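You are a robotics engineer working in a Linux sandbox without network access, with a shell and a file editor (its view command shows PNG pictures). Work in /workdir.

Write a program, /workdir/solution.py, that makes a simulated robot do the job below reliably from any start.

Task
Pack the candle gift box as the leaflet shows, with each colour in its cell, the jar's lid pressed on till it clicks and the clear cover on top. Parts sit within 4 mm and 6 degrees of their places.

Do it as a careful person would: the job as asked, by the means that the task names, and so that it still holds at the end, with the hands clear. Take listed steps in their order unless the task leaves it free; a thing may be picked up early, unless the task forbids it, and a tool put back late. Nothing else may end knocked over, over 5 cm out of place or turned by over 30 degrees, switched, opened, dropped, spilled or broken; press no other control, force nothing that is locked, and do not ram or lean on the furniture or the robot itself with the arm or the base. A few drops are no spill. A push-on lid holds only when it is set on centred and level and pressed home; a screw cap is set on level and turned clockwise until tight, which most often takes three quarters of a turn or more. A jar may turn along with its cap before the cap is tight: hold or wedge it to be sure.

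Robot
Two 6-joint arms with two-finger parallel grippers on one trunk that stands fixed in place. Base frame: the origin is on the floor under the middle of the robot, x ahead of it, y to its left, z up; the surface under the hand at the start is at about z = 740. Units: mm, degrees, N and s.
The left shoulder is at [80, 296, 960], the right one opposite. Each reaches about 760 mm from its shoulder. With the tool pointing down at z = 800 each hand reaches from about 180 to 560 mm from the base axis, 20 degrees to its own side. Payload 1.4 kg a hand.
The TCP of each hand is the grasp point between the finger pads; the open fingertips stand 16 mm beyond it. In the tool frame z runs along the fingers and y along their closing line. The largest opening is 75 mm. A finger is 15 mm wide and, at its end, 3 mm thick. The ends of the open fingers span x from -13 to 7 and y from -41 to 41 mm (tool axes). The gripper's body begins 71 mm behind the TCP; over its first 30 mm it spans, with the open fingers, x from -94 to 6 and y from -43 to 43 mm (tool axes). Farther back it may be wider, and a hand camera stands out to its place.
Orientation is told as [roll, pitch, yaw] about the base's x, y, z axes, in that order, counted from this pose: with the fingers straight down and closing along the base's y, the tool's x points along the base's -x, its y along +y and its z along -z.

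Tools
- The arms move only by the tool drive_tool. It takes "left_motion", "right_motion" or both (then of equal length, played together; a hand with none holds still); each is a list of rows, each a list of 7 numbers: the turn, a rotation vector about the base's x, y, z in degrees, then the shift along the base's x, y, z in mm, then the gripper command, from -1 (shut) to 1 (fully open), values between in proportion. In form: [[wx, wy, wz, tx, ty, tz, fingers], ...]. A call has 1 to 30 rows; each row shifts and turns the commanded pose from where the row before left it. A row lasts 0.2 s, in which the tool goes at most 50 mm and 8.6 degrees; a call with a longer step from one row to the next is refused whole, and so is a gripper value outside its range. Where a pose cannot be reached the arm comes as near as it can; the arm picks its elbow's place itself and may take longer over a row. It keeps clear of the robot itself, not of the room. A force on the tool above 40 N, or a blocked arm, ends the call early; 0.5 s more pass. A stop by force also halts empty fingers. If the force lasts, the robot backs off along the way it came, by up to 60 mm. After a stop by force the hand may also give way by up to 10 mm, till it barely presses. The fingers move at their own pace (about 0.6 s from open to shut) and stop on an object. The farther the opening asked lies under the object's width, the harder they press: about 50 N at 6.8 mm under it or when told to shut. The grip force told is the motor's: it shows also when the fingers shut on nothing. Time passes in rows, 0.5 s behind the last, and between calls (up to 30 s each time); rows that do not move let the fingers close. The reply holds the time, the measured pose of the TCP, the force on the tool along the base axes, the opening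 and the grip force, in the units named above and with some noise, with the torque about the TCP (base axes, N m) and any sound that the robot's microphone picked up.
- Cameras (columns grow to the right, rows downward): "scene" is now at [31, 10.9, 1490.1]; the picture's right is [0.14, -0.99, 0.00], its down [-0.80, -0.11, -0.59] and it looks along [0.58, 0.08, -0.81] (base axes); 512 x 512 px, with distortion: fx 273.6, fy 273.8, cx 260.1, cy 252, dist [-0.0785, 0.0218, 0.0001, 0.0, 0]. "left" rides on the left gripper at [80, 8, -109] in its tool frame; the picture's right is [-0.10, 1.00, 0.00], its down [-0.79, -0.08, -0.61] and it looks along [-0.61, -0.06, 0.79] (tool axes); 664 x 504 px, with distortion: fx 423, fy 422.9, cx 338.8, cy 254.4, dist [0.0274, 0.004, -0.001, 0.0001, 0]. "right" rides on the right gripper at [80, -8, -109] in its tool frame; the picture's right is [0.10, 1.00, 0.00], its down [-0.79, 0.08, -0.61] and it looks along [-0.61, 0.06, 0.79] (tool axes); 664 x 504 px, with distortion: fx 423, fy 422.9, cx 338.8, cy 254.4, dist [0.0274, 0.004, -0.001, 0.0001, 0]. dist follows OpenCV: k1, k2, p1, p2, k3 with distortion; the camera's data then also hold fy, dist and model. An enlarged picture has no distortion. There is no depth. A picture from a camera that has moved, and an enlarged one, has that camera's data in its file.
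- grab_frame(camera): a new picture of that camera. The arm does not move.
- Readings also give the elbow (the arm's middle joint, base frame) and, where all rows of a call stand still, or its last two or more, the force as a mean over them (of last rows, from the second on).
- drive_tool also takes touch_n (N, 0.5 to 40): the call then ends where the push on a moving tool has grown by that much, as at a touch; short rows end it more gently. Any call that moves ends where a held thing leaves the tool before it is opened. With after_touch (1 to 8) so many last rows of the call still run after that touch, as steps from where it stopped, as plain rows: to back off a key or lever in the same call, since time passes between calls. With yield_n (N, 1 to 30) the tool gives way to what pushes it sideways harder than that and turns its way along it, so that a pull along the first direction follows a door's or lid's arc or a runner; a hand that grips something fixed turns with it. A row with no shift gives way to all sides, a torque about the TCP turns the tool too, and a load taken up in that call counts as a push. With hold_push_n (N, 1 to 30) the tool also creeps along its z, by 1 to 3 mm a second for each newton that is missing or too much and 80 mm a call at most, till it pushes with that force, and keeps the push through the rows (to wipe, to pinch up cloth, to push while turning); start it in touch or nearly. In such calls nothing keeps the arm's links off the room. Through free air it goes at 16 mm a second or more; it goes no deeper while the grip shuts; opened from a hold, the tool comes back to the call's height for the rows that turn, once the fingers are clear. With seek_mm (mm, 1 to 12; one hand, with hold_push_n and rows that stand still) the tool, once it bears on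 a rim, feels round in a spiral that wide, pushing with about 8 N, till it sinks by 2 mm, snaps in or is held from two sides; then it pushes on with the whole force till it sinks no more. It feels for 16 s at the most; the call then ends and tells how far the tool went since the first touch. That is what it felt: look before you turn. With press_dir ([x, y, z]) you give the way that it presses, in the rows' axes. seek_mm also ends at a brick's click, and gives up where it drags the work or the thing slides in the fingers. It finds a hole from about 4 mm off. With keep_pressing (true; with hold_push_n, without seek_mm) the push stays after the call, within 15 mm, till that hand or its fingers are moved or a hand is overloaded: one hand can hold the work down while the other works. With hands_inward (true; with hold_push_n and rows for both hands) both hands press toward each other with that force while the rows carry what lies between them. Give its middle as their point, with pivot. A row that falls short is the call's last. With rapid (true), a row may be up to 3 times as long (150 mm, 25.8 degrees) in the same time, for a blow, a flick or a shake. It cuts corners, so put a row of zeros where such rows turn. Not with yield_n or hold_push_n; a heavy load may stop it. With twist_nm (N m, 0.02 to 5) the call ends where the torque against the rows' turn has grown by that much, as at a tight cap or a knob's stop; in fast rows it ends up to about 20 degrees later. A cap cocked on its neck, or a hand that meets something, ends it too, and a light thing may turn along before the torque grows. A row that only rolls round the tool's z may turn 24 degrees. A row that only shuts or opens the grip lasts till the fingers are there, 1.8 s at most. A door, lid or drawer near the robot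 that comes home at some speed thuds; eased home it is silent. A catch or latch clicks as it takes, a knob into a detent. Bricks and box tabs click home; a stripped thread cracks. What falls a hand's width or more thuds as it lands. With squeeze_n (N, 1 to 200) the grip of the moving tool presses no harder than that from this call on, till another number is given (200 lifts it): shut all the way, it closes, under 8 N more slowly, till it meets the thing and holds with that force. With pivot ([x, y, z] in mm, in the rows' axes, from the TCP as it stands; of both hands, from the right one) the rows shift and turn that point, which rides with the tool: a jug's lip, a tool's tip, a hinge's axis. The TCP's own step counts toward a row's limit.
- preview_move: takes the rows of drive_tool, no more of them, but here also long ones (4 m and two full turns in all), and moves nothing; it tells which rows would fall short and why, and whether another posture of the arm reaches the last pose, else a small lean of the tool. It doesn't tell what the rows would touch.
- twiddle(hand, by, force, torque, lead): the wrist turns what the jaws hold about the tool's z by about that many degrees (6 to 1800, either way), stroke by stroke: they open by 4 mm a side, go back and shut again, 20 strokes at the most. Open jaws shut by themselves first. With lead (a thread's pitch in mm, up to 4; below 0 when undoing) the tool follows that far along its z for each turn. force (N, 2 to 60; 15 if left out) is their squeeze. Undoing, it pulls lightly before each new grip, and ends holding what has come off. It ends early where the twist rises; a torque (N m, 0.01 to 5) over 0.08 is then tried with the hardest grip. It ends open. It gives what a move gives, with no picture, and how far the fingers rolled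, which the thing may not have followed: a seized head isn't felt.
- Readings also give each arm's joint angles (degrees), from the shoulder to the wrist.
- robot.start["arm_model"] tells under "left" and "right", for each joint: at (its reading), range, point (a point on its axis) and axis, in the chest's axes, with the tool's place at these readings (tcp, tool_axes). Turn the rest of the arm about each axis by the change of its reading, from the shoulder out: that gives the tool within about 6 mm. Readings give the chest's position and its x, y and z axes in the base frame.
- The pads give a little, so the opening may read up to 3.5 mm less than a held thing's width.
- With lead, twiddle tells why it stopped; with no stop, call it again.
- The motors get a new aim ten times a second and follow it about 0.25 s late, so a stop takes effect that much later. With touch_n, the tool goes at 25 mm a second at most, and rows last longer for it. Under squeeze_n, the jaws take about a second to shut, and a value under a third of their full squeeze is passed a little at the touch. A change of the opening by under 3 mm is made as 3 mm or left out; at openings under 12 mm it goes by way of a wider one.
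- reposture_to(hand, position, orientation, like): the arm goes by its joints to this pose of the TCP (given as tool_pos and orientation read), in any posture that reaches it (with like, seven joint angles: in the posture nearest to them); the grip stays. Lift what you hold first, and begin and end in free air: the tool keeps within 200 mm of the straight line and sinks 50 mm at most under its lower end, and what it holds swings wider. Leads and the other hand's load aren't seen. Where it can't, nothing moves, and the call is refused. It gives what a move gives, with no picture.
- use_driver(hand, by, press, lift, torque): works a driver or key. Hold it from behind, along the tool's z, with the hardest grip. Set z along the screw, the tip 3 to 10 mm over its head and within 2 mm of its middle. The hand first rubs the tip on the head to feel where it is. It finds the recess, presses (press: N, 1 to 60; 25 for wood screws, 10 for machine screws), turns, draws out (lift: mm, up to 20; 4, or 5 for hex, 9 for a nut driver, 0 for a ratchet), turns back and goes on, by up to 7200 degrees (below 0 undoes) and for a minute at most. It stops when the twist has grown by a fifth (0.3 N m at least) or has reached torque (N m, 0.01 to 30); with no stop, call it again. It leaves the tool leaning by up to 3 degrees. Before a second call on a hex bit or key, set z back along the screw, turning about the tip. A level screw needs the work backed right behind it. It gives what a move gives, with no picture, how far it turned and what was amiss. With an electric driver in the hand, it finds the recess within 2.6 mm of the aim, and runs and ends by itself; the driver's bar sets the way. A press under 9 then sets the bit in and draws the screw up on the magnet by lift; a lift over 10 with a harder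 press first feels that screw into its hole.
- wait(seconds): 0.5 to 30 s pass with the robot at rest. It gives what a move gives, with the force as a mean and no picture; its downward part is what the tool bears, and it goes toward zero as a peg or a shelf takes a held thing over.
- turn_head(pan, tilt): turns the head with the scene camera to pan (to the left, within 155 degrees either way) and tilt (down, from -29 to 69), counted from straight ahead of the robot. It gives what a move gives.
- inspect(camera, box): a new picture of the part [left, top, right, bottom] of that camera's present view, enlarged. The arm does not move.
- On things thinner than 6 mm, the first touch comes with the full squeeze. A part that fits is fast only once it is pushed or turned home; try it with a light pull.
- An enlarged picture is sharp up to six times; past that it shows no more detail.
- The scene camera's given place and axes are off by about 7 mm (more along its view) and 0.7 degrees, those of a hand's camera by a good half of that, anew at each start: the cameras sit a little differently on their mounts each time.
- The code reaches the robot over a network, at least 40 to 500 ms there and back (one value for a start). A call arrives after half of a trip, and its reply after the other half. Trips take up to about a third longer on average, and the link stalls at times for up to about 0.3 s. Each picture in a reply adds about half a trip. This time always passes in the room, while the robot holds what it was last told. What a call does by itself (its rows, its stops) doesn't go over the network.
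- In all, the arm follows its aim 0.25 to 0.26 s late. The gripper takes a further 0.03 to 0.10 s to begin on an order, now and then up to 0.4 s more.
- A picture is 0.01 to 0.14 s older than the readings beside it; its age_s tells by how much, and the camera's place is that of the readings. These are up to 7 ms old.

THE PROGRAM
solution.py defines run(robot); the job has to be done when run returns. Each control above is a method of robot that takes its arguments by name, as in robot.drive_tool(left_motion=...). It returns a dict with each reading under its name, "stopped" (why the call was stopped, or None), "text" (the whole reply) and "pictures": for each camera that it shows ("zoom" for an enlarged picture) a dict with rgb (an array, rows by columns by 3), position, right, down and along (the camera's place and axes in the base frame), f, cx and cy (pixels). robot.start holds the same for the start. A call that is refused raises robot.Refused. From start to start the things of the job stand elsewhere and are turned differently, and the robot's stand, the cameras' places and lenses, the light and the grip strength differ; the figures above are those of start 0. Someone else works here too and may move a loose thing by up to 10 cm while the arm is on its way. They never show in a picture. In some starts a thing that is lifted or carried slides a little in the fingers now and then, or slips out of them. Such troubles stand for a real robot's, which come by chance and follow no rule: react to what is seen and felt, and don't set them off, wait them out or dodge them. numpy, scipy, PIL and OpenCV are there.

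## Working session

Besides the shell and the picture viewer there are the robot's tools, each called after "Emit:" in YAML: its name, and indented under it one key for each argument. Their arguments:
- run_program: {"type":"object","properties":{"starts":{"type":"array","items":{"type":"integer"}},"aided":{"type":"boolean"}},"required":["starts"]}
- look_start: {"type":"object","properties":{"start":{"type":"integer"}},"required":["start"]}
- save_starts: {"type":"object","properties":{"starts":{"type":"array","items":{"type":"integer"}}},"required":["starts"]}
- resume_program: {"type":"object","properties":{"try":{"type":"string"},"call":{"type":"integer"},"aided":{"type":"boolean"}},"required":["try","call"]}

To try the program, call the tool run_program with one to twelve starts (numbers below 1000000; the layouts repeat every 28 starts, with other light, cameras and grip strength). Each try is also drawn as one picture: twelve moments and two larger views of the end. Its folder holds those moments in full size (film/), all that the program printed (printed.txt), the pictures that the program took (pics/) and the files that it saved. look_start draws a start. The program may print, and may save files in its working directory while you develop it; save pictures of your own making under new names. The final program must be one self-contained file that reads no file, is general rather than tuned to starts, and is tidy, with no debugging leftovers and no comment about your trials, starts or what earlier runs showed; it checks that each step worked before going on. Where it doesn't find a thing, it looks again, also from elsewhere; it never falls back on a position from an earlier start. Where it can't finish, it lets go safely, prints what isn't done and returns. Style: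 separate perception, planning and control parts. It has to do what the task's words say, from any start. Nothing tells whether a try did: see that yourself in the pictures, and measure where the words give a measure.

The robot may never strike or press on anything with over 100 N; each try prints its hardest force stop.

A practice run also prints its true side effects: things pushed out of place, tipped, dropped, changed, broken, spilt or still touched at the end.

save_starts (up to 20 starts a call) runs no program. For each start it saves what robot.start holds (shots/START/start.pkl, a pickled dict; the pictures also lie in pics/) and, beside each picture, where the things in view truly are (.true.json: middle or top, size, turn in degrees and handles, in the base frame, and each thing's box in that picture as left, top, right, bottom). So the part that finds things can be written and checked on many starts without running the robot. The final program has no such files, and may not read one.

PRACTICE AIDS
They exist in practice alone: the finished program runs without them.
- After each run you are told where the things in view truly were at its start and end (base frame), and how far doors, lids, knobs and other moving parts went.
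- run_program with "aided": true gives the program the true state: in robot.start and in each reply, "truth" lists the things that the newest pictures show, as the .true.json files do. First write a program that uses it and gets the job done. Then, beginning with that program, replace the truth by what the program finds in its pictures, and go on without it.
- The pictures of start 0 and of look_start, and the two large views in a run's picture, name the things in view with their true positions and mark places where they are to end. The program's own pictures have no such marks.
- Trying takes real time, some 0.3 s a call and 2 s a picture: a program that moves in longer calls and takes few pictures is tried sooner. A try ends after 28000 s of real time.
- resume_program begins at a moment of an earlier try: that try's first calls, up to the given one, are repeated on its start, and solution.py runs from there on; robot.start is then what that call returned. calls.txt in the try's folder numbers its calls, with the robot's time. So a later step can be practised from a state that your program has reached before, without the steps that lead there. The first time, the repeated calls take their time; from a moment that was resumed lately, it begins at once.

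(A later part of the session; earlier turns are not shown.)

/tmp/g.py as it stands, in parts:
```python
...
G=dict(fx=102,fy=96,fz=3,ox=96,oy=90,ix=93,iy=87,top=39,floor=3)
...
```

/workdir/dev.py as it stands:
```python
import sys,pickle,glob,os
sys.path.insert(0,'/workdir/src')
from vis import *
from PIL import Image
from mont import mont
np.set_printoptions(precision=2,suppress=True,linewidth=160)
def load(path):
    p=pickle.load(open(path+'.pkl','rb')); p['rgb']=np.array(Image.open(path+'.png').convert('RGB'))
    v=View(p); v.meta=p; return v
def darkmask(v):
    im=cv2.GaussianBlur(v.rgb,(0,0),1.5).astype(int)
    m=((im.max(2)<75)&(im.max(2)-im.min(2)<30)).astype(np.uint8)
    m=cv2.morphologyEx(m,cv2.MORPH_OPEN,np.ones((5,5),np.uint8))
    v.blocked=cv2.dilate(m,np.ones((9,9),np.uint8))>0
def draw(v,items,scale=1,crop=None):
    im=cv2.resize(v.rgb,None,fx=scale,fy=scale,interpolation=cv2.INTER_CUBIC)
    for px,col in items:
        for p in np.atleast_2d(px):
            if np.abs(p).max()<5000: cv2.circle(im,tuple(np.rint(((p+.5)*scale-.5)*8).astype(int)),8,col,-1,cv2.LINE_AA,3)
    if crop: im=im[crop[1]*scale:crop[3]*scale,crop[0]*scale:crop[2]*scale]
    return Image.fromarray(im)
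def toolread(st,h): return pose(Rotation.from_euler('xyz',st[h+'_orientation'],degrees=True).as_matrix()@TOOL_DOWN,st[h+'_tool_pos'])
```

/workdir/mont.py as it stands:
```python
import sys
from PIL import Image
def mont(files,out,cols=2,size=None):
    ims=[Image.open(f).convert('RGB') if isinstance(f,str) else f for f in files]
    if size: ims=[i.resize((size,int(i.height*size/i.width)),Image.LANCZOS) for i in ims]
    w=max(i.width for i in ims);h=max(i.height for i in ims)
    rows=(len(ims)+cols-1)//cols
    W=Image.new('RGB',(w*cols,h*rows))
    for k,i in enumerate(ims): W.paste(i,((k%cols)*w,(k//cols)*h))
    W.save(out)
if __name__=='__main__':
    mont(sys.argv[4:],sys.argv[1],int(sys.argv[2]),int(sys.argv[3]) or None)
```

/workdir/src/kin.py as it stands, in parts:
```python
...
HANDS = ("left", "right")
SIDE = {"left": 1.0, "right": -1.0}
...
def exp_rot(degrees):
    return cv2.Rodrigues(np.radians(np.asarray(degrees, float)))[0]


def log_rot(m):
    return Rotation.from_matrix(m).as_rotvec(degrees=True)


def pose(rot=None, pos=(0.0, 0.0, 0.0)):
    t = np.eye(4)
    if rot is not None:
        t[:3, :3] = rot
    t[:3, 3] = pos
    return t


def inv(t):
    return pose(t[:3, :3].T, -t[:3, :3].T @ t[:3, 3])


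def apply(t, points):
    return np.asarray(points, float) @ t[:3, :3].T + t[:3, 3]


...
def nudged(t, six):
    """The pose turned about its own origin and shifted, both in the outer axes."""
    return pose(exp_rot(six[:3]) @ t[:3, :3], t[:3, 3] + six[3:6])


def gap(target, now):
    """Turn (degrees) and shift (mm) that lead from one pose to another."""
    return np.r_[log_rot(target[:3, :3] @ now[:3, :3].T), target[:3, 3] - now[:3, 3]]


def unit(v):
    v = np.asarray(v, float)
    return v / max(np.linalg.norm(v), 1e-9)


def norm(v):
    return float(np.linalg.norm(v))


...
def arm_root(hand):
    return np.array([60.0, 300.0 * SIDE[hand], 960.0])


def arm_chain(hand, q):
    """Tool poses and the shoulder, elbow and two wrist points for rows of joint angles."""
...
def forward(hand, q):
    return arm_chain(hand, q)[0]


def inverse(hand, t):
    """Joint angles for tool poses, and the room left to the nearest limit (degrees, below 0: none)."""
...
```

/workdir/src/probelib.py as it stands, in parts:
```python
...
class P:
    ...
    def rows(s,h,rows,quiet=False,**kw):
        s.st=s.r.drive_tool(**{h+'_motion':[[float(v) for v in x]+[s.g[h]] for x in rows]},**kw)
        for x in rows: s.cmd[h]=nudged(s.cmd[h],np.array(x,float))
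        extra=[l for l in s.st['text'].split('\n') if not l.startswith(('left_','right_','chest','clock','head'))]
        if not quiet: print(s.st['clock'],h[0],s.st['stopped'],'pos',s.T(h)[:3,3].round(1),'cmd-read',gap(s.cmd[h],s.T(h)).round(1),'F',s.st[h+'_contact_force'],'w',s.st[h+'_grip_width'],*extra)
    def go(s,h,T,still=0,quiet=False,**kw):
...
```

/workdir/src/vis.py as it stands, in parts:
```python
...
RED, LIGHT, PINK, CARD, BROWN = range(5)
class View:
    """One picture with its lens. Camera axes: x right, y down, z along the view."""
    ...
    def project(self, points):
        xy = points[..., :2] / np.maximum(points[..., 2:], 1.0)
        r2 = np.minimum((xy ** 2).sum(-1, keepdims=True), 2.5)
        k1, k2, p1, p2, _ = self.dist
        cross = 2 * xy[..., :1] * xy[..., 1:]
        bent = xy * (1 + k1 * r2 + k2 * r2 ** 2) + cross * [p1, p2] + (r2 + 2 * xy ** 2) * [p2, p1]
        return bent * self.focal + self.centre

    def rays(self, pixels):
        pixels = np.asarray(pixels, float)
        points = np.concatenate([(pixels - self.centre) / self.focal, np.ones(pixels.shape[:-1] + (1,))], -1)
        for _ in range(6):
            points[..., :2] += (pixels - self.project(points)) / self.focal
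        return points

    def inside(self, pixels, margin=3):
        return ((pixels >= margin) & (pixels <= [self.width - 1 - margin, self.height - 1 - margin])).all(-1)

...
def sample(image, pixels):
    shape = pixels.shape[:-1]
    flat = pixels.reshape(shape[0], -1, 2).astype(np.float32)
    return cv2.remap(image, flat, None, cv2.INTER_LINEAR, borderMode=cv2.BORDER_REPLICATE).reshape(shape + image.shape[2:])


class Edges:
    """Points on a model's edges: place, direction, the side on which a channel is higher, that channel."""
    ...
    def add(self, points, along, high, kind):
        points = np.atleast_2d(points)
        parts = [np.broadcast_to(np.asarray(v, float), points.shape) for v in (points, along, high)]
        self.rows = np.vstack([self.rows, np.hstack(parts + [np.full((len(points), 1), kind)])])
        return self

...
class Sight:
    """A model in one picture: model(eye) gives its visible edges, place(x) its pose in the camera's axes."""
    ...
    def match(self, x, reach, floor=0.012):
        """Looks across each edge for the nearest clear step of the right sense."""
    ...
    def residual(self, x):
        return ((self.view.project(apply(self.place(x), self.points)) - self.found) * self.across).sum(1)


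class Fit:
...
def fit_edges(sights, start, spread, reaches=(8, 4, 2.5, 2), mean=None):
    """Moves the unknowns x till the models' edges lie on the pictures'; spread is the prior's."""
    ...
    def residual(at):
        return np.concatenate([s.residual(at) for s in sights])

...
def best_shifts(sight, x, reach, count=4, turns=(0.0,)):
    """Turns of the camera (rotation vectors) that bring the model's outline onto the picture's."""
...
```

```bash
cd /workdir; cat > /tmp/em2.py <<'E'
import sys;sys.path.insert(0,'/workdir')
from dev import *
from scipy.optimize import least_squares
D=pickle.load(open('/tmp/D.pkl','rb'))
def mount(h):
    s=SIDE[h]; m=np.array([[-.0975*s,-.787,-.6092],[.9952,-.077*s,-.0597*s],[0,-.6121,.7908]]); u,_,vt=np.linalg.svd(m); return pose(u@vt,(80,7.8*s,-109.2))
def tau(h,q):
    def U(q):
        T,P=arm_chain(h,q); return (1.2*(P[0,2]+P[1,2])/2+1.0*(P[1,2]+P[2,2])/2+.4*P[2,2]+.4*P[3,2]+.8*(P[3]+70*T[:3,2])[2])*9.81e-3
    return np.array([-(U(q+.1*e)-U(q-.1*e))/np.radians(.2) for e in np.eye(6)])
blocks=dict(off=6,mnt=6,sag=6,base=6,gain=6,ecc=12)
sd=dict(off=[3]*6,mnt=[.5]*3+[4]*3,sag=[.5]*6,base=[1]*3+[5]*3,gain=[2]*6,ecc=[1]*12)
for use in (['off','mnt'],['off','mnt','sag'],['off','mnt','base'],['off','mnt','gain'],['off','mnt','sag','base'],['off','mnt','sag','base','gain']):
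  print(use)
  for (run,h),L in D.items():
    M=mount(h)
    for d in L: d['qq']=inverse(h,d['told']@inv(M))[0]; d['tau']=tau(h,d['qq'])
    def split(x):
        o={k:np.zeros(n) for k,n in blocks.items()};i=0
        for k in use: o[k]=x[i:i+blocks[k]]; i+=blocks[k]
        return o
    def errs(x):
        o=split(x); root=pose(None,arm_root(h)); Bm=root@nudged(np.eye(4),o['base'])@inv(root)
        return np.array([gap(d['true']@inv(M),Bm@forward(h,d['qq']+o['off']+o['sag']*d['tau']+o['gain']*(d['qq']-[30,40,70,60,90,0])/100)@nudged(M,o['mnt'])@inv(M)) for d in L])
    S=np.concatenate([sd[k] for k in use])
    f=lambda x: np.r_[(errs(x)/[.15,.15,.15,.6,.6,.6]).ravel(),x/S]
    r=least_squares(f,np.zeros(len(S)),loss='soft_l1'); e=errs(r.x)
    print('  ',run[4:],h[0],'mad',1.48*np.median(np.abs(e),0),*([split(r.x)[k] for k in use] if use[-1] in('sag',) or len(use)==5 else []))
    if use==['off','mnt','sag','base','gain'] and run.endswith('10'):
        for d,ee in zip(L,e):
            if d['n'][:3] in('l05','l11','r05','r17'): print('      ',d['n'].ljust(6),ee)
E
python3 /tmp/em2.py
```

```text
['off', 'mnt']
   start10 l mad [0.14 0.2  0.18 0.78 1.32 1.06]
   start10 r mad [0.1  0.21 0.18 0.82 1.13 0.47]
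   start4 l mad [0.14 0.23 0.15 2.16 1.55 1.42]
   start4 r mad [0.31 0.32 0.31 1.26 3.64 5.89]
['off', 'mnt', 'sag']
   start10 l mad [0.1  0.18 0.18 0.86 1.44 1.06] [-0.33  0.53  0.39  0.8   0.41 -0.23] [-0.14 -0.18 -0.04 -0.01  1.3  -3.27] [ 0.    0.04 -0.19  0.69 -0.03  0.  ]
   start10 r mad [0.15 0.23 0.21 0.77 1.2  0.61] [ 0.66  0.75 -0.48  0.63  1.82 -2.65] [-0.25  0.04 -0.14 -1.25  3.15 -2.01] [ 0.   -0.02 -0.09  0.69  1.17  0.  ]
   start4 l mad [0.09 0.22 0.15 1.97 2.05 1.25] [-0.3   4.62 -2.44  4.57  3.72  0.1 ] [-0.06  0.72 -0.07 -4.44  2.21 -9.67] [ 0.   -0.13 -0.36  1.25 -0.4   0.  ]
   start4 r mad [0.52 0.21 0.32 1.59 3.55 1.61] [-2.46  9.14 -6.81  7.02 -0.66 -2.79] [ -0.67  -0.02  -0.    -2.16  -1.68 -10.73] [ 0.   -0.35  0.32 -0.6  -0.61  0.  ]
['off', 'mnt', 'base']
   start10 l mad [0.15 0.2  0.17 0.76 1.05 1.16]
   start10 r mad [0.12 0.18 0.21 0.71 1.21 0.66]
   start4 l mad [0.18 0.2  0.15 0.91 0.53 1.31]
   start4 r mad [0.2  0.27 0.23 1.1  0.76 1.3 ]
['off', 'mnt', 'gain']
   start10 l mad [0.1  0.19 0.13 0.8  1.18 1.15]
   start10 r mad [0.07 0.19 0.15 0.82 1.26 0.57]
   start4 l mad [0.12 0.23 0.22 0.85 1.6  1.24]
   start4 r mad [0.4  0.21 0.35 1.17 1.97 1.36]
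['off', 'mnt', 'sag', 'base']
   start10 l mad [0.12 0.19 0.18 0.76 1.16 1.22]
   start10 r mad [0.08 0.22 0.17 0.88 1.13 0.61]
   start4 l mad [0.09 0.2  0.15 0.82 0.54 1.18]
   start4 r mad [0.22 0.19 0.22 1.45 0.57 1.31]
['off', 'mnt', 'sag', 'base', 'gain']
   start10 l mad [0.11 0.19 0.14 0.72 1.09 0.92] [-0.1  -2.17 -0.02  0.65 -0.01  0.03] [-0.12 -0.25 -0.05  1.07  1.63  0.76] [-0.    0.31 -0.1   0.16  0.03  0.  ] [ 0.42 -0.25  0.01  0.99  1.6   6.18] [-0.81 -2.71  1.03  0.15 -0.57 -0.16]
       l05    [ 0.01  0.1  -0.1  -1.29 -0.24  0.92]
       l05_0  [ 0.07  0.01 -0.02 -0.99 -0.1   0.88]
       l05_1  [-0.05  0.07  0.15  0.13  0.54 -0.44]
   start10 r mad [0.08 0.18 0.13 0.82 1.23 0.52] [ 0.67 -1.27 -0.63  1.15  1.59 -2.6 ] [-0.26 -0.07 -0.13 -0.85  2.78  1.29] [ 0.    0.1  -0.02  0.01  0.06 -0.  ] [-0.34  0.12  0.07  1.97  0.39  0.82] [-0.05  0.04  0.83 -0.87 -1.72  0.15]
       r05    [ 0.06  0.05 -0.05  0.35 -0.24 -0.07]
       r05_0  [-0.03 -0.1   0.07 -0.65  1.01  0.47]
       r05_1  [-0.01  0.1  -0.07 -0.09  0.06 -0.05]
       r17    [-0.02  0.14  0.16 -0.44  0.84 -0.3 ]
       r17_0  [ 0.04  0.02  0.08 -0.14  0.7   0.54]
       r17_1  [ 0.13  0.12 -0.05  1.22 -0.97 -0.35]
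   start4 l mad [0.08 0.21 0.14 0.68 0.66 1.05] [ 0.32  1.23 -1.61  2.8   3.22  0.64] [-0.01  0.55 -0.11 -1.49  3.17 -2.38] [-0.    0.06  0.04  0.37  0.02 -0.  ] [ 0.8   0.04 -0.04  7.48 -1.88 14.15] [-1.48 -1.38  0.34 -0.51 -0.24 -0.19]
   start4 r mad [0.24 0.14 0.16 1.44 0.81 1.05] [-0.55  0.88 -1.78  8.27 -1.44 -1.04] [-0.39 -0.16  0.01  0.15 -1.07 -1.52] [-0.    0.02  0.03  0.09  0.1  -0.  ] [-0.42 -0.36 -0.06 24.87 -3.01 -8.48] [-0.86 -0.03  0.12 -1.33 -1.36  0.15]
```

```bash
cd /workdir; cat > /tmp/em3.py <<'E'
exec(open('/tmp/em2.py').read().split('blocks=dict')[0])
blocks=dict(off=6,mnt=6,sag=6,bt=3,br=3,gain=6,pos=6,link=4,tcp=3)
sd=dict(off=[3]*6,mnt=[.5]*3+[4]*3,sag=[.5]*6,bt=[15]*3,br=[.5]*3,gain=[1]*6,pos=[3]*6,link=[3]*4,tcp=[10]*3)
for use in (['off','mnt','bt'],['off','mnt','bt','br'],['off','mnt','bt','sag'],['off','mnt','bt','gain'],['off','mnt','bt','link'],['off','mnt','pos'],['off','mnt','bt','pos'],['off','mnt','bt','br','sag','gain','pos','link']):
  out=[];det=[]
  for (run,h),L in D.items():
    M=mount(h)
    for d in L:
        d['qq']=inverse(h,d['told']@inv(M))[0]; d['tau']=tau(h,d['qq'])
        d['W']=np.linalg.cholesky(np.linalg.inv(d['cov']*.5**2+np.diag([.05]*3+[.25]*3)**2)).T
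    Q=np.array([d['qq'] for d in L]);TA=np.array([d['tau'] for d in L])
    def split(x):
        o={k:np.zeros(n) for k,n in blocks.items()};i=0
        for k in use: o[k]=x[i:i+blocks[k]]; i+=blocks[k]
        return o
    def errs(x):
        o=split(x); root=pose(None,arm_root(h)); Bm=root@pose(exp_rot(o['br']),o['bt'])@inv(root)
        q=Q+o['off']+o['sag']*TA+o['gain']*(Q-[30,40,70,60,90,0])/100
        T=forward(h,q); T2,P=arm_chain(h,q+o['pos']); T[:,:3,3]=T2[:,:3,3]
        P=np.concatenate([np.tile(arm_root(h),(len(P),1,1)),P],1); dl=np.diff(P,axis=1); dl/=np.linalg.norm(dl,axis=2,keepdims=True); T[:,:3,3]+=o['link']@dl
        C=Bm@T@nudged(M,o['mnt'])
        E=[inv(c)@d['true'] for c,d in zip(C,L)]
        return np.array([np.r_[log_rot(e[:3,:3]),e[:3,3]] for e in E]),np.array([gap(d['true']@inv(M),c@inv(M)) for c,d in zip(C,L)])
    S=np.concatenate([sd[k] for k in use])
    f=lambda x: np.r_[np.concatenate([d['W']@e for d,e in zip(L,errs(x)[0])]),x/S]
    r=least_squares(f,np.zeros(len(S)),loss='soft_l1'); e=errs(r.x)[1]
    out.append(round(r.cost)); det.append((run[4:],h[0],1.48*np.median(np.abs(e),0),*[split(r.x)[k].round(1) for k in use]))
  print(use,out)
  if use[-1] in('bt',) or len(use)>6:
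    for d in det: print('   ',*d)
E
python3 /tmp/em3.py
```

```text
['off', 'mnt', 'bt'] [221, 227, 156, 253]
    start10 l [0.15 0.19 0.17 1.   1.13 1.06] [ 0.1  1.1  0.4 -0.1  0.4  0.2] [-0.3 -0.2 -0.   1.   1.3 -0.3] [2.7 2.6 8.1]
    start10 r [0.12 0.21 0.18 0.75 1.16 0.48] [ 0.3  0.1  0.5 -0.4  1.8 -3. ] [-0.3  0.2 -0.1 -1.7  2.7 -3.6] [-0.   3.3  2.2]
    start4 l [0.16 0.17 0.16 0.71 0.9  1.53] [ 0.3  1.7 -0.1  2.4  3.7  0.8] [-0.1  0.6 -0.1 -1.8  2.5 -3.4] [10.5 -2.9 12.5]
    start4 r [0.25 0.31 0.31 1.31 0.78 1.39] [-0.2  0.8  0.3  6.4 -0.9 -0.6] [-0.2  0.1  0.  -0.3 -0.8 -2.3] [27.5 -4.  -2.5]
['off', 'mnt', 'bt', 'br'] [207, 213, 148, 236]
['off', 'mnt', 'bt', 'sag'] [210, 203, 135, 231]
['off', 'mnt', 'bt', 'gain'] [203, 196, 132, 220]
['off', 'mnt', 'bt', 'link'] [215, 219, 140, 241]
['off', 'mnt', 'pos'] [235, 228, 221, 421]
['off', 'mnt', 'bt', 'pos'] [210, 223, 139, 247]
['off', 'mnt', 'bt', 'br', 'sag', 'gain', 'pos', 'link'] [167, 185, 101, 188]
    start10 l [0.12 0.17 0.15 0.79 0.93 0.91] [-0.4 -0.9  0.5 -0.  -0.1 -0.1] [-0.1 -0.3 -0.   1.8  0.4  3.2] [ 5.1  5.6 11.7] [ 0.3 -0.6  0. ] [ 0.   0.3 -0.3  0.6  0.2  0. ] [-0.6 -3.3  0.9  0.2 -0.8 -0.2] [ 0.9 -0.8  0.5  0.   0.  -0.3] [-4.7  0.5  0.9  1. ]
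    start10 r [0.1  0.17 0.13 0.88 1.16 0.5 ] [ 0.4 -0.2  0.1  0.3  1.7 -2.9] [-0.3  0.  -0.1 -1.   1.2  1.9] [-0.1  1.5  0.8] [-0.1 -0.1  0. ] [-0.   0.1 -0.2  0.2  0.1 -0. ] [-0.  -1.1  0.4 -0.3 -1.5  0.1] [-0.  -0.1  0.2  0.4 -0.4  1.8] [ 0.6  0.   0.4 -6.5]
    start4 l [0.1  0.2  0.19 0.68 0.55 0.76] [0.3 1.9 0.4 2.8 3.4 0.7] [-0.   0.5 -0.1 -1.1  2.8  0. ] [11.7 -1.8  8.8] [ 0.3 -0.2 -0. ] [-0.  -0.  -0.2  0.5  0.2 -0. ] [-0.7 -0.3  0.6 -0.2 -0.9 -0.1] [-0.2  0.4 -0.8  0.9 -1.5 -0.3] [-1.3 -2.   2.4 -7.4]
    start4 r [0.17 0.17 0.18 0.89 0.92 1.27] [ 0.1  1.  -1.   5.7 -1.6 -0.4] [-0.2 -0.1  0.   0.2 -1.7  1.6] [26.5  1.5 -4. ] [-0.6 -0.4  0. ] [-0.   0.1  0.1  0.2  0.2  0. ] [ 0.4  0.1  1.6 -0.  -0.9  0.2] [-1.2  0.3 -2.1  2.5  0.1 -0. ] [-0.9 -7.5 -1.4 -9.8]
```

```bash
cd /workdir
python3 - <<'E'
from dev import *
R='runs/007_start10/'
a=Image.open(R+'fl0.png').crop((0,150,664,504)); b=Image.open(R+'fl3.png').crop((150,150,500,504))
g=lambda im: im.point(lambda v:int(255*(v/255)**.55))
t1=g(Image.open(R+'fr0.png').crop((190,180,270,260))).resize((354,354),Image.BICUBIC)
W=Image.new('RGB',(1368,354+512)); W.paste(g(a),(0,0));W.paste(g(b),(664,0));W.paste(t1,(1014,0)); W.paste(Image.open(R+'s3.png'),(0,354)); W.paste(Image.open('runs/007_start10/film/05'+[f for f in os.listdir(R+'film') if f.startswith('05')][0][2:]).convert('RGB').resize((683,512)),(512,354)); W.save('/tmp/m.png')
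print(os.listdir(R+'film'),Image.open(glob.glob(R+'film/05*')[0]).size)
E
```

```text
['05_100s.png', '11_315s.png', '03_59s.png', '10_277s.png', '08_186s.png', '00_0s.png', '06_119s.png', '09_225s.png', '01_12s.png', '02_38s.png', '07_156s.png', '04_75s.png'] (640, 400)
```

View /tmp/m.png

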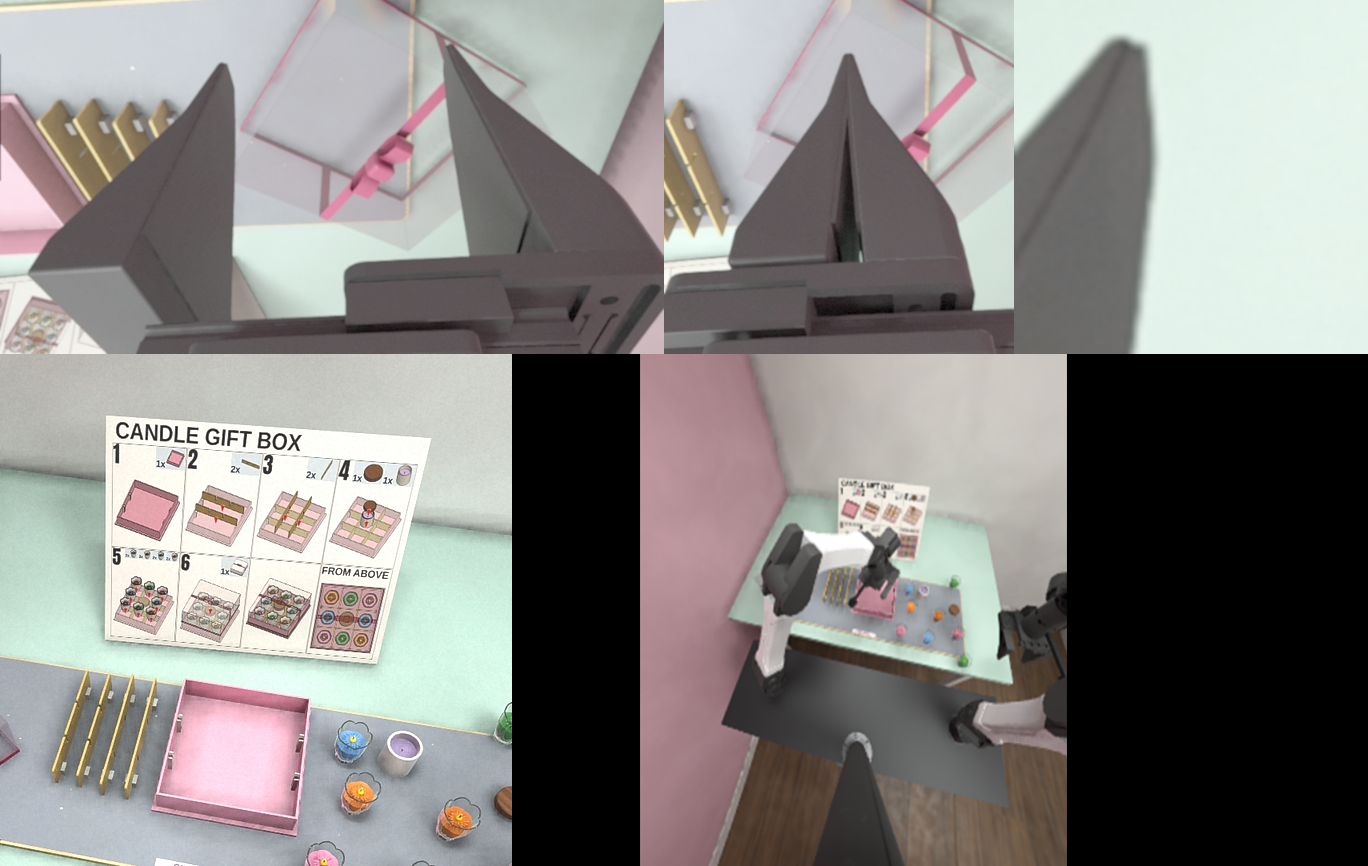

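```bash
cd /workdir; cat > /tmp/fg.py <<'E'
import sys;sys.path.insert(0,'/workdir')
from dev import *
def mount(h):
    s=SIDE[h]; m=np.array([[-.0975*s,-.787,-.6092],[.9952,-.077*s,-.0597*s],[0,-.6121,.7908]]); u,_,vt=np.linalg.svd(m); return pose(u@vt,(80,7.8*s,-109.2))
def edges(v,M,phi):
    m=np.arange(-1.1,1.1,.0005); d=np.stack([-np.sin(np.radians(phi))+0*m,m,np.cos(np.radians(phi))+0*m],1)
    px=v.project(100*d@M[:3,:3]); val=sample(cv2.GaussianBlur(v.rgb.max(2).astype(np.float32),(0,0),.7),px[None])[0]
    ok=v.inside(px); dark=(val<85)&ok; k=np.nonzero(np.diff(dark.astype(int)))[0]; segs=[(a,b) for a,b in zip(k[::2],k[1::2]) if b-a>8]
    g=np.gradient(cv2.GaussianBlur(val[None],(0,0),3)[0])
    return [(m[a-12+np.argmin(g[a-12:a+12])],m[b-12+np.argmax(g[b-12:b+12])]) for a,b in segs]
for run,h in (('007_start10','right'),('007_start4','left'),('007_start4','right')):
    M=mount(h); V=[load(f'/workdir/runs/{run}/f{h[0]}{j}') for j in range(4)]; W=[v.meta['st'][h+'_grip_width'] for v in V]; print(run,h,W)
    for phi in (31,31.5,32,33,34,36,38,40,43,46,50,54,57):
        E=[edges(v,M,phi) for v in V]
        if len(E[0])!=2 or len(E[2])!=2: continue
        out=[]
        for f,e,sg in((0,0,-1),(0,1,-1),(1,0,1),(1,1,1)):
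            m0,m2=E[0][f][e],E[2][f][e]; rho=sg*(W[0]-W[2])/2/(m0-m2); p=M[:3,3]+rho*np.array([-np.sin(np.radians(phi)),m0,np.cos(np.radians(phi))]); p[1]-=sg*W[0]/2; out.append(p.round(1))
        print(phi,*out)
E
python3 /tmp/fg.py
```

```text
007_start10 right [74.9, 49.0, 25.9, 0.0]
43 [  7. -19. -31.] [-21.   -3.8  -0.9] [-21.   -3.1  -0.9] [  6.1  13.3 -29.9]
46 [  7.  -22.2 -38.7] [-26.2  -4.1  -6.7] [-26.2  -2.7  -6.7] [  6.1  16.6 -37.8]
54 [  5.1 -27.6 -54.8] [-39.4  -5.  -22.4] [-40.1  -1.7 -21.9] [  6.3  22.3 -55.7]
007_start4 left [74.9, 49.1, 26.1, 0.0]
57 [ -2.5 -27.2 -55.6] [ 47.8  32.6 -88.3] [ 127.   -24.6 -139.7] [-20.8  39.5 -43.7]
007_start4 right [74.9, 49.1, 26.1, 0.0]
31 [ 5.6 -2.3 14.6] [ 5.2  0.7 15.3] [ 4.7  0.6 16. ] [ 6.1  3.4 13.8]
31.5 [ 5.7 -2.7 12.1] [ 3.2  0.5 16.1] [ 3.   0.7 16.5] [ 5.9  4.  11.8]
32 [ 5.7 -3.1  9.7] [ 1.9  0.6 15.8] [ 1.6  0.6 16.2] [6.1 4.2 9. ]
33 [ 5.8 -3.8  5.1] [-1.   0.6 15.6] [-9.2  5.  28.1] [6.2 5.  4.5]
46 [  5.5 -17.4 -37.2] [-26.4   0.1  -6.5] [-25.7   1.1  -7.1] [  6.4  18.9 -38.1]
50 [  5.5 -21.1 -46.7] [-32.6  -0.1 -14.7] [-32.9   1.8 -14.4] [  6.1  23.1 -47.2]
54 [  3.9 -23.5 -53.9] [-39.6  -0.6 -22.3] [-40.    2.4 -22. ] [  5.8  25.9 -55.3]
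57 [  3.5 -23.7 -59.5] [-45.2  -0.9 -27.9] [-45.2   2.7 -27.9] [  5.6   6.1 -60.9]
```

```bash
cd /workdir; cat > /tmp/fg2.py <<'E'
import sys;sys.path.insert(0,'/workdir')
from dev import *
def mount(h):
    s=SIDE[h]; m=np.array([[-.0975*s,-.787,-.6092],[.9952,-.077*s,-.0597*s],[0,-.6121,.7908]]); u,_,vt=np.linalg.svd(m); return pose(u@vt,(80,7.8*s,-109.2))
ZO=np.array([14.5,10,5,0,-5,-10,-20,-30,-40,-50.]); XI=np.array([3,0,-4,-8,-13,-20,-30,-40,-50.])
par=np.r_[np.full(10,6.),[2.8,3.6,4.4,5.5,7,9,12.5,16,19,23],[16,15.5,14,11,6,0,-11,-22,-33]]
def pts(par,w):
    e=Edges()
    O=np.c_[par[:10],par[10:20]+w/2,ZO]; I=np.c_[XI,XI*0+w/2,par[20:]]
    for s in (1,-1):
        for C,hi,n in ((O,s,5),(I,-s,5)):
            if hi!=s and w<20: continue
            C=C*[1,s,1]
            for a,b in zip(C,C[1:]): e.add(a+np.outer((np.arange(n)+.5)/n,b-a),unit(b-a),[0,hi,0] if hi==s else [-1,0,1],LIGHT)
    return e
cams=[]
for run in ('007_start10','007_start4'):
    for h in HANDS:
        V=[load(f'/workdir/runs/{run}/f{h[0]}{j}') for j in range(4)]; cams.append((h,[(v,v.meta['st'][h+'_grip_width']) for v in V]))
for s in range(20):
    st=pickle.load(open(f'/workdir/shots/{s}/start.pkl','rb'))
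    for h in HANDS: cams.append((h,[(View(st['pictures'][h]),st[h+'_grip_width'])]))
X=[None]*len(cams); SP=np.array([.4]*3+[3]*3)
for it in range(8):
    H=np.eye(len(par))*.3; g=np.zeros(len(par)); sh=[]
    for c,(h,vs) in enumerate(cams):
        place=lambda x: inv(nudged(mount(h),x))
        S=[Sight(v,lambda e,w=w:pts(par,w),place) for v,w in vs]
        if X[c] is None:
            M=mount(h); starts=[np.r_[0,0,0,M[:3,:3]@np.cross(np.radians(w),[0,0,-150])] for w in best_shifts(S[0],np.zeros(6),30,3)]
            b=max([fit_edges(S,x0,SP,(16,10,6,3,2)) for x0 in starts],key=lambda f:f.score)
        else: b=fit_edges(S,X[c],SP,(4,2,2))
        X[c]=b.x; sh.append(b.share)
        if b.share<.4: continue
        R=[];JP=[];J=[];W=[]
        for s,(v,w) in zip(S,vs):
            s.match(b.x,3); allp=pts(par,w).rows[:,:3]; idx=np.array([np.argmin(np.abs(allp-p).sum(1)) for p in s.points],int)
            r=s.residual(b.x); R.append(r); JP.append(np.stack([(s.residual(b.x+.01*e)-r)/.01 for e in np.eye(6)],1)); P=s.points; j=[]
            for e in np.eye(len(par)): s.points=pts(par+.01*e,w).rows[idx,:3]; j.append((s.residual(b.x)-r)/.01)
            s.points=P; J.append(np.array(j).T); W.append(s.weight/(1+(r/(2 if it<3 else .7))**2)**2)
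        r,Jp,J,w=map(np.concatenate,(R,JP,J,W)); Pm=np.diag(SP**-2.)
        A=Jp.T@(Jp*w[:,None])+Pm; B=Jp.T@(J*w[:,None]); gp=Jp.T@(w*r)+Pm@b.x
        H+=J.T@(J*w[:,None])-B.T@np.linalg.solve(A,B); g+=J.T@(w*r)-B.T@np.linalg.solve(A,gp)
    par=par-np.linalg.solve(H,g); ok=np.array(sh)>.4
    print(np.mean(sh).round(2),ok.sum(),np.array(X)[ok].mean(0),np.array(X)[ok].std(0))
print(par[:10],par[10:20],par[20:],sep='\n'); print(np.round(sh,2)); print(np.array(X[:4]))
E
time python3 /tmp/fg2.py
```

```text
0.45 38 [-0.01  0.12  0.   -0.71  0.12 -0.47] [0.16 0.16 0.14 3.23 2.15 4.09]
0.65 44 [-0.04  0.01 -0.03 -0.29  0.13 -0.17] [0.21 0.2  0.17 3.25 2.19 4.16]
0.72 44 [-0.06  0.04 -0.03 -0.04  0.1   0.86] [0.2  0.21 0.16 3.27 2.22 4.23]
0.73 44 [-0.06  0.05 -0.03  0.27  0.11  1.36] [0.2  0.21 0.16 3.26 2.21 4.23]
0.75 44 [-0.05  0.05 -0.02  0.42  0.11  1.24] [0.2  0.21 0.16 3.26 2.21 4.23]
0.77 44 [-0.06  0.05 -0.03  0.51  0.11  1.17] [0.2  0.21 0.16 3.26 2.21 4.23]
0.79 44 [-0.06  0.06 -0.03  0.58  0.1   1.19] [0.2  0.21 0.17 3.27 2.2  4.23]
0.81 44 [-0.06  0.06 -0.03  0.62  0.11  1.26] [0.2  0.21 0.17 3.28 2.2  4.23]
[7.14 7.17 7.08 7.09 6.91 6.92 7.26 7.23 7.14 7.85]
[ 3.04  3.81  4.75  5.64  6.63  7.63 11.35 15.56 19.86 23.11]
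[ 16.99  17.06  16.84  12.57   7.24  -1.88 -18.31 -24.49 -29.69]
[0.64 0.65 0.64 0.67 0.84 0.84 0.73 0.82 0.85 0.81 0.84 0.82 0.81 0.84 0.84 0.83 0.86 0.86 0.85 0.83 0.86 0.75 0.83 0.78 0.8  0.85 0.84 0.66 0.84 0.84 0.82
 0.83 0.83 0.85 0.85 0.85 0.84 0.84 0.85 0.85 0.86 0.83 0.82 0.81]
[[-0.08 -0.17 -0.3   1.84  0.62  1.21]
 [-0.34  0.05 -0.25  0.16  2.26  0.09]
 [-0.08  0.52 -0.32 -0.26  2.06 -5.19]
 [-0.34 -0.05  0.09  1.51 -1.21  1.07]]
real	0m23.035s
user	0m22.629s
sys	0m0.400s
```

```bash
cd /workdir
python3 - <<'E'
from dev import *
D=pickle.load(open('/tmp/D.pkl','rb'))
for k in (('007_start10','right'),('007_start4','right')):
  for d in D[k][:12]:
    m=inv(d['read'])@d['told']; print(d['n'].ljust(6),m[:3,3],gap(d['read'],forward(k[1],d['q']))[3:], d['read'][:3,:3]@(m[:3,3]-[80,-7.8,-109.2]))
for j in range(4):
    v=load(f'runs/007_start10/fr{j}'); print(v.told[:3,3],v.meta['st']['right_tool_pos'],v.meta['st']['right_orientation'])
E
```

```text
r00    [  80.71   -7.56 -108.95] [-0.44 -0.12  0.21] [-0.29  0.73 -0.06]
r01    [  79.5    -7.43 -108.91] [ 0.13 -0.05  0.49] [-0.22  0.65 -0.1 ]
r02    [  79.82   -7.37 -109.08] [0.02 0.08 0.46] [-0.07  0.48 -0.02]
r03    [  80.75   -7.46 -109.33] [-0.13  0.17  0.04] [-0.65  0.52  0.03]
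r04    [  80.39   -7.11 -109.14] [-0.08  0.01  0.14] [-0.66  0.4  -0.17]
r05    [  80.33   -7.06 -109.1 ] [-0.53 -0.01 -0.23] [-0.5   0.62 -0.18]
r05_0  [  80.47   -7.28 -109.26] [-0.26 -0.04 -0.28] [-0.59  0.36 -0.12]
r05_1  [  80.34   -7.34 -109.44] [ 0.13  0.15 -0.21] [-0.53  0.3   0.12]
r06    [  79.3    -7.83 -108.78] [ 0.07 -0.32 -0.29] [-0.39  0.68 -0.23]
r07    [  81.06   -7.89 -109.33] [-0.07  0.14  0.36] [-0.63  0.86 -0.13]
r08    [  80.37   -6.94 -108.96] [ 0.47 -0.35  0.44] [-0.42  0.82 -0.29]
r09    [  79.67   -7.44 -109.11] [-0.19 -0.35 -0.24] [-0.23  0.44  0.  ]
r01    [  79.44   -7.15 -109.07] [ 0.05  0.23 -0.11] [ 0.84  0.02 -0.19]
r02    [  79.79   -8.35 -108.89] [0.35 0.16 0.45] [ 0.6   0.05 -0.29]
r05    [  79.8    -8.65 -109.08] [-0.34  0.33 -0.01] [0.88 0.03 0.07]
r05_0  [  80.02   -8.67 -109.02] [ 0.13 -0.13 -0.27] [ 0.88 -0.15 -0.06]
r06    [  79.66   -8.72 -108.76] [-0.08  0.18  0.23] [ 0.82 -0.5  -0.49]
r07    [  79.64   -7.43 -109.  ] [ 0.02 -0.26 -0.12] [ 0.47  0.27 -0.1 ]
r08    [  80.13   -7.01 -109.22] [-0.28 -0.01 -0.07] [ 0.73  0.32 -0.03]
r09    [  79.64   -8.4  -109.11] [-0.01  0.2  -0.27] [ 0.64 -0.3   0.03]
r10    [  79.49   -8.02 -108.8 ] [0.22 0.06 0.26] [ 0.66  0.01 -0.18]
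r11    [  79.3    -8.25 -108.9 ] [-0.1   0.01 -0.03] [ 0.8  -0.23 -0.28]
r11_0  [  79.29   -7.91 -109.19] [-0.06 -0.01 -0.41] [0.71 0.08 0.02]
r11_1  [  79.22   -7.93 -109.02] [ 0.11 -0.24  0.24] [ 0.78  0.09 -0.19]
[ 174.1 -434.9 1068.9] [253.4, -428.8, 958.7] [-0.1, 0.8, -0.6]
[ 174.  -436.2 1068.8] [253.1, -429.1, 958.6] [0.0, 0.7, -0.3]
[ 173.6 -436.7 1068.6] [252.7, -429.5, 958.6] [0.0, 0.8, -0.1]
[ 173.6 -436.7 1068.5] [252.8, -429.4, 958.5] [0.1, 0.7, -0.1]
```

```bash
cd /workdir; cat > /tmp/gd.py <<'E'
import sys;sys.path.insert(0,'/tmp')
from g import *
G.update(fz=4,floor=4.2)
R='/workdir/runs/004_start5/'; B=pose(None,(433,65,749))
def fit(n,C0=None):
    v=load(R+n); darkmask(v); C0=inv(v.told)@B if C0 is None else C0
    place=lambda x: pose(exp_rot(x[:3]),x[3:])@C0
    s=Sight(v,box_edges,place)
    b=max([fit_edges([s],np.r_[w,0,0,0],[4,4,4,20,20,20],(14,8,5,3,2,2)) for w in best_shifts(s,np.zeros(6),70,10,(-6,-3,0,3,6))],key=lambda f:f.score); print(n,b.share,b.x); return place(b.x)
def rect(v,C,o,a,b,na,nb,k=14):
    U,V=np.meshgrid(np.arange(na*k)/k,np.arange(nb*k)/k); P=np.array(o,float)+U[...,None]*a+V[...,None]*b
    im=sample(v.rgb,v.project(apply(C,P))).copy()
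    for i in range(0,na,5): im[:,i*k]=im[:,i*k]*.5+[0,127,0]
    for i in range(0,nb,5): im[i*k]=im[i*k]*.5+[0,127,0]
    return Image.fromarray(im)
C=fit('sbox'); X,Y,Z=np.eye(3)
ims=[rect(load(R+n),C,(45,s*95,34),-Y*s,-X,20,90,9) for n,s in(('sl',1),('sr',-1))]
C2=fit('l2'); ims.append(rect(load(R+'l2z'),C2,(45,-82,40),-Z,-X,40,90,9))
C3=fit('l4'); ims.append(rect(load(R+'l4z'),C3,(45,197+1.5,40),-Z,-X,40,90,9));ims.append(rect(load(R+'l4z'),C3,(45,131+1.5,40),-Z,-X,40,90,9))
W=Image.new('RGB',(sum(i.width for i in ims),810));x=0
for i in ims: W.paste(i,(x,0)); x+=i.width
W.save('/tmp/m.png')
# leaflet corners
v=load('/workdir/runs/007_start10/s3'); C=pickle.load(open('/tmp/fits.pkl','rb'))['/workdir/runs/007_start10/s1.pkl'][0]; Ci=inv(C)
for px in ((105,285),(378,309),(106,62),(431,84)):
    d=Ci[:3,:3]@v.rays(np.array(px,float)); print([ (Ci[:3,3]+d*(z-Ci[2,3])/d[2]).round(0) for z in((-9,) if px[1]>200 else (150,190,210,230))])
E
python3 /tmp/gd.py
```

```text
sbox 0.7086501543586637 [ 0.19 -0.13  0.47 -9.74  4.62  2.25]
l2 0.4993037335384363 [  0.38   2.17  -2.66 -12.13   4.48  -5.09]
l4 0.5453031820853745 [ -0.87   0.88  -2.98 -12.89  -2.66   9.93]
[array([182., 232.,  -9.])]
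[array([ 218., -190.,   -9.])]
[array([495., 294., 150.]), array([431., 274., 190.]), array([398., 264., 210.]), array([366., 254., 230.])]
[array([ 539., -211.,  150.]), array([ 471., -197.,  190.]), array([ 437., -190.,  210.]), array([ 403., -183.,  230.])]
```

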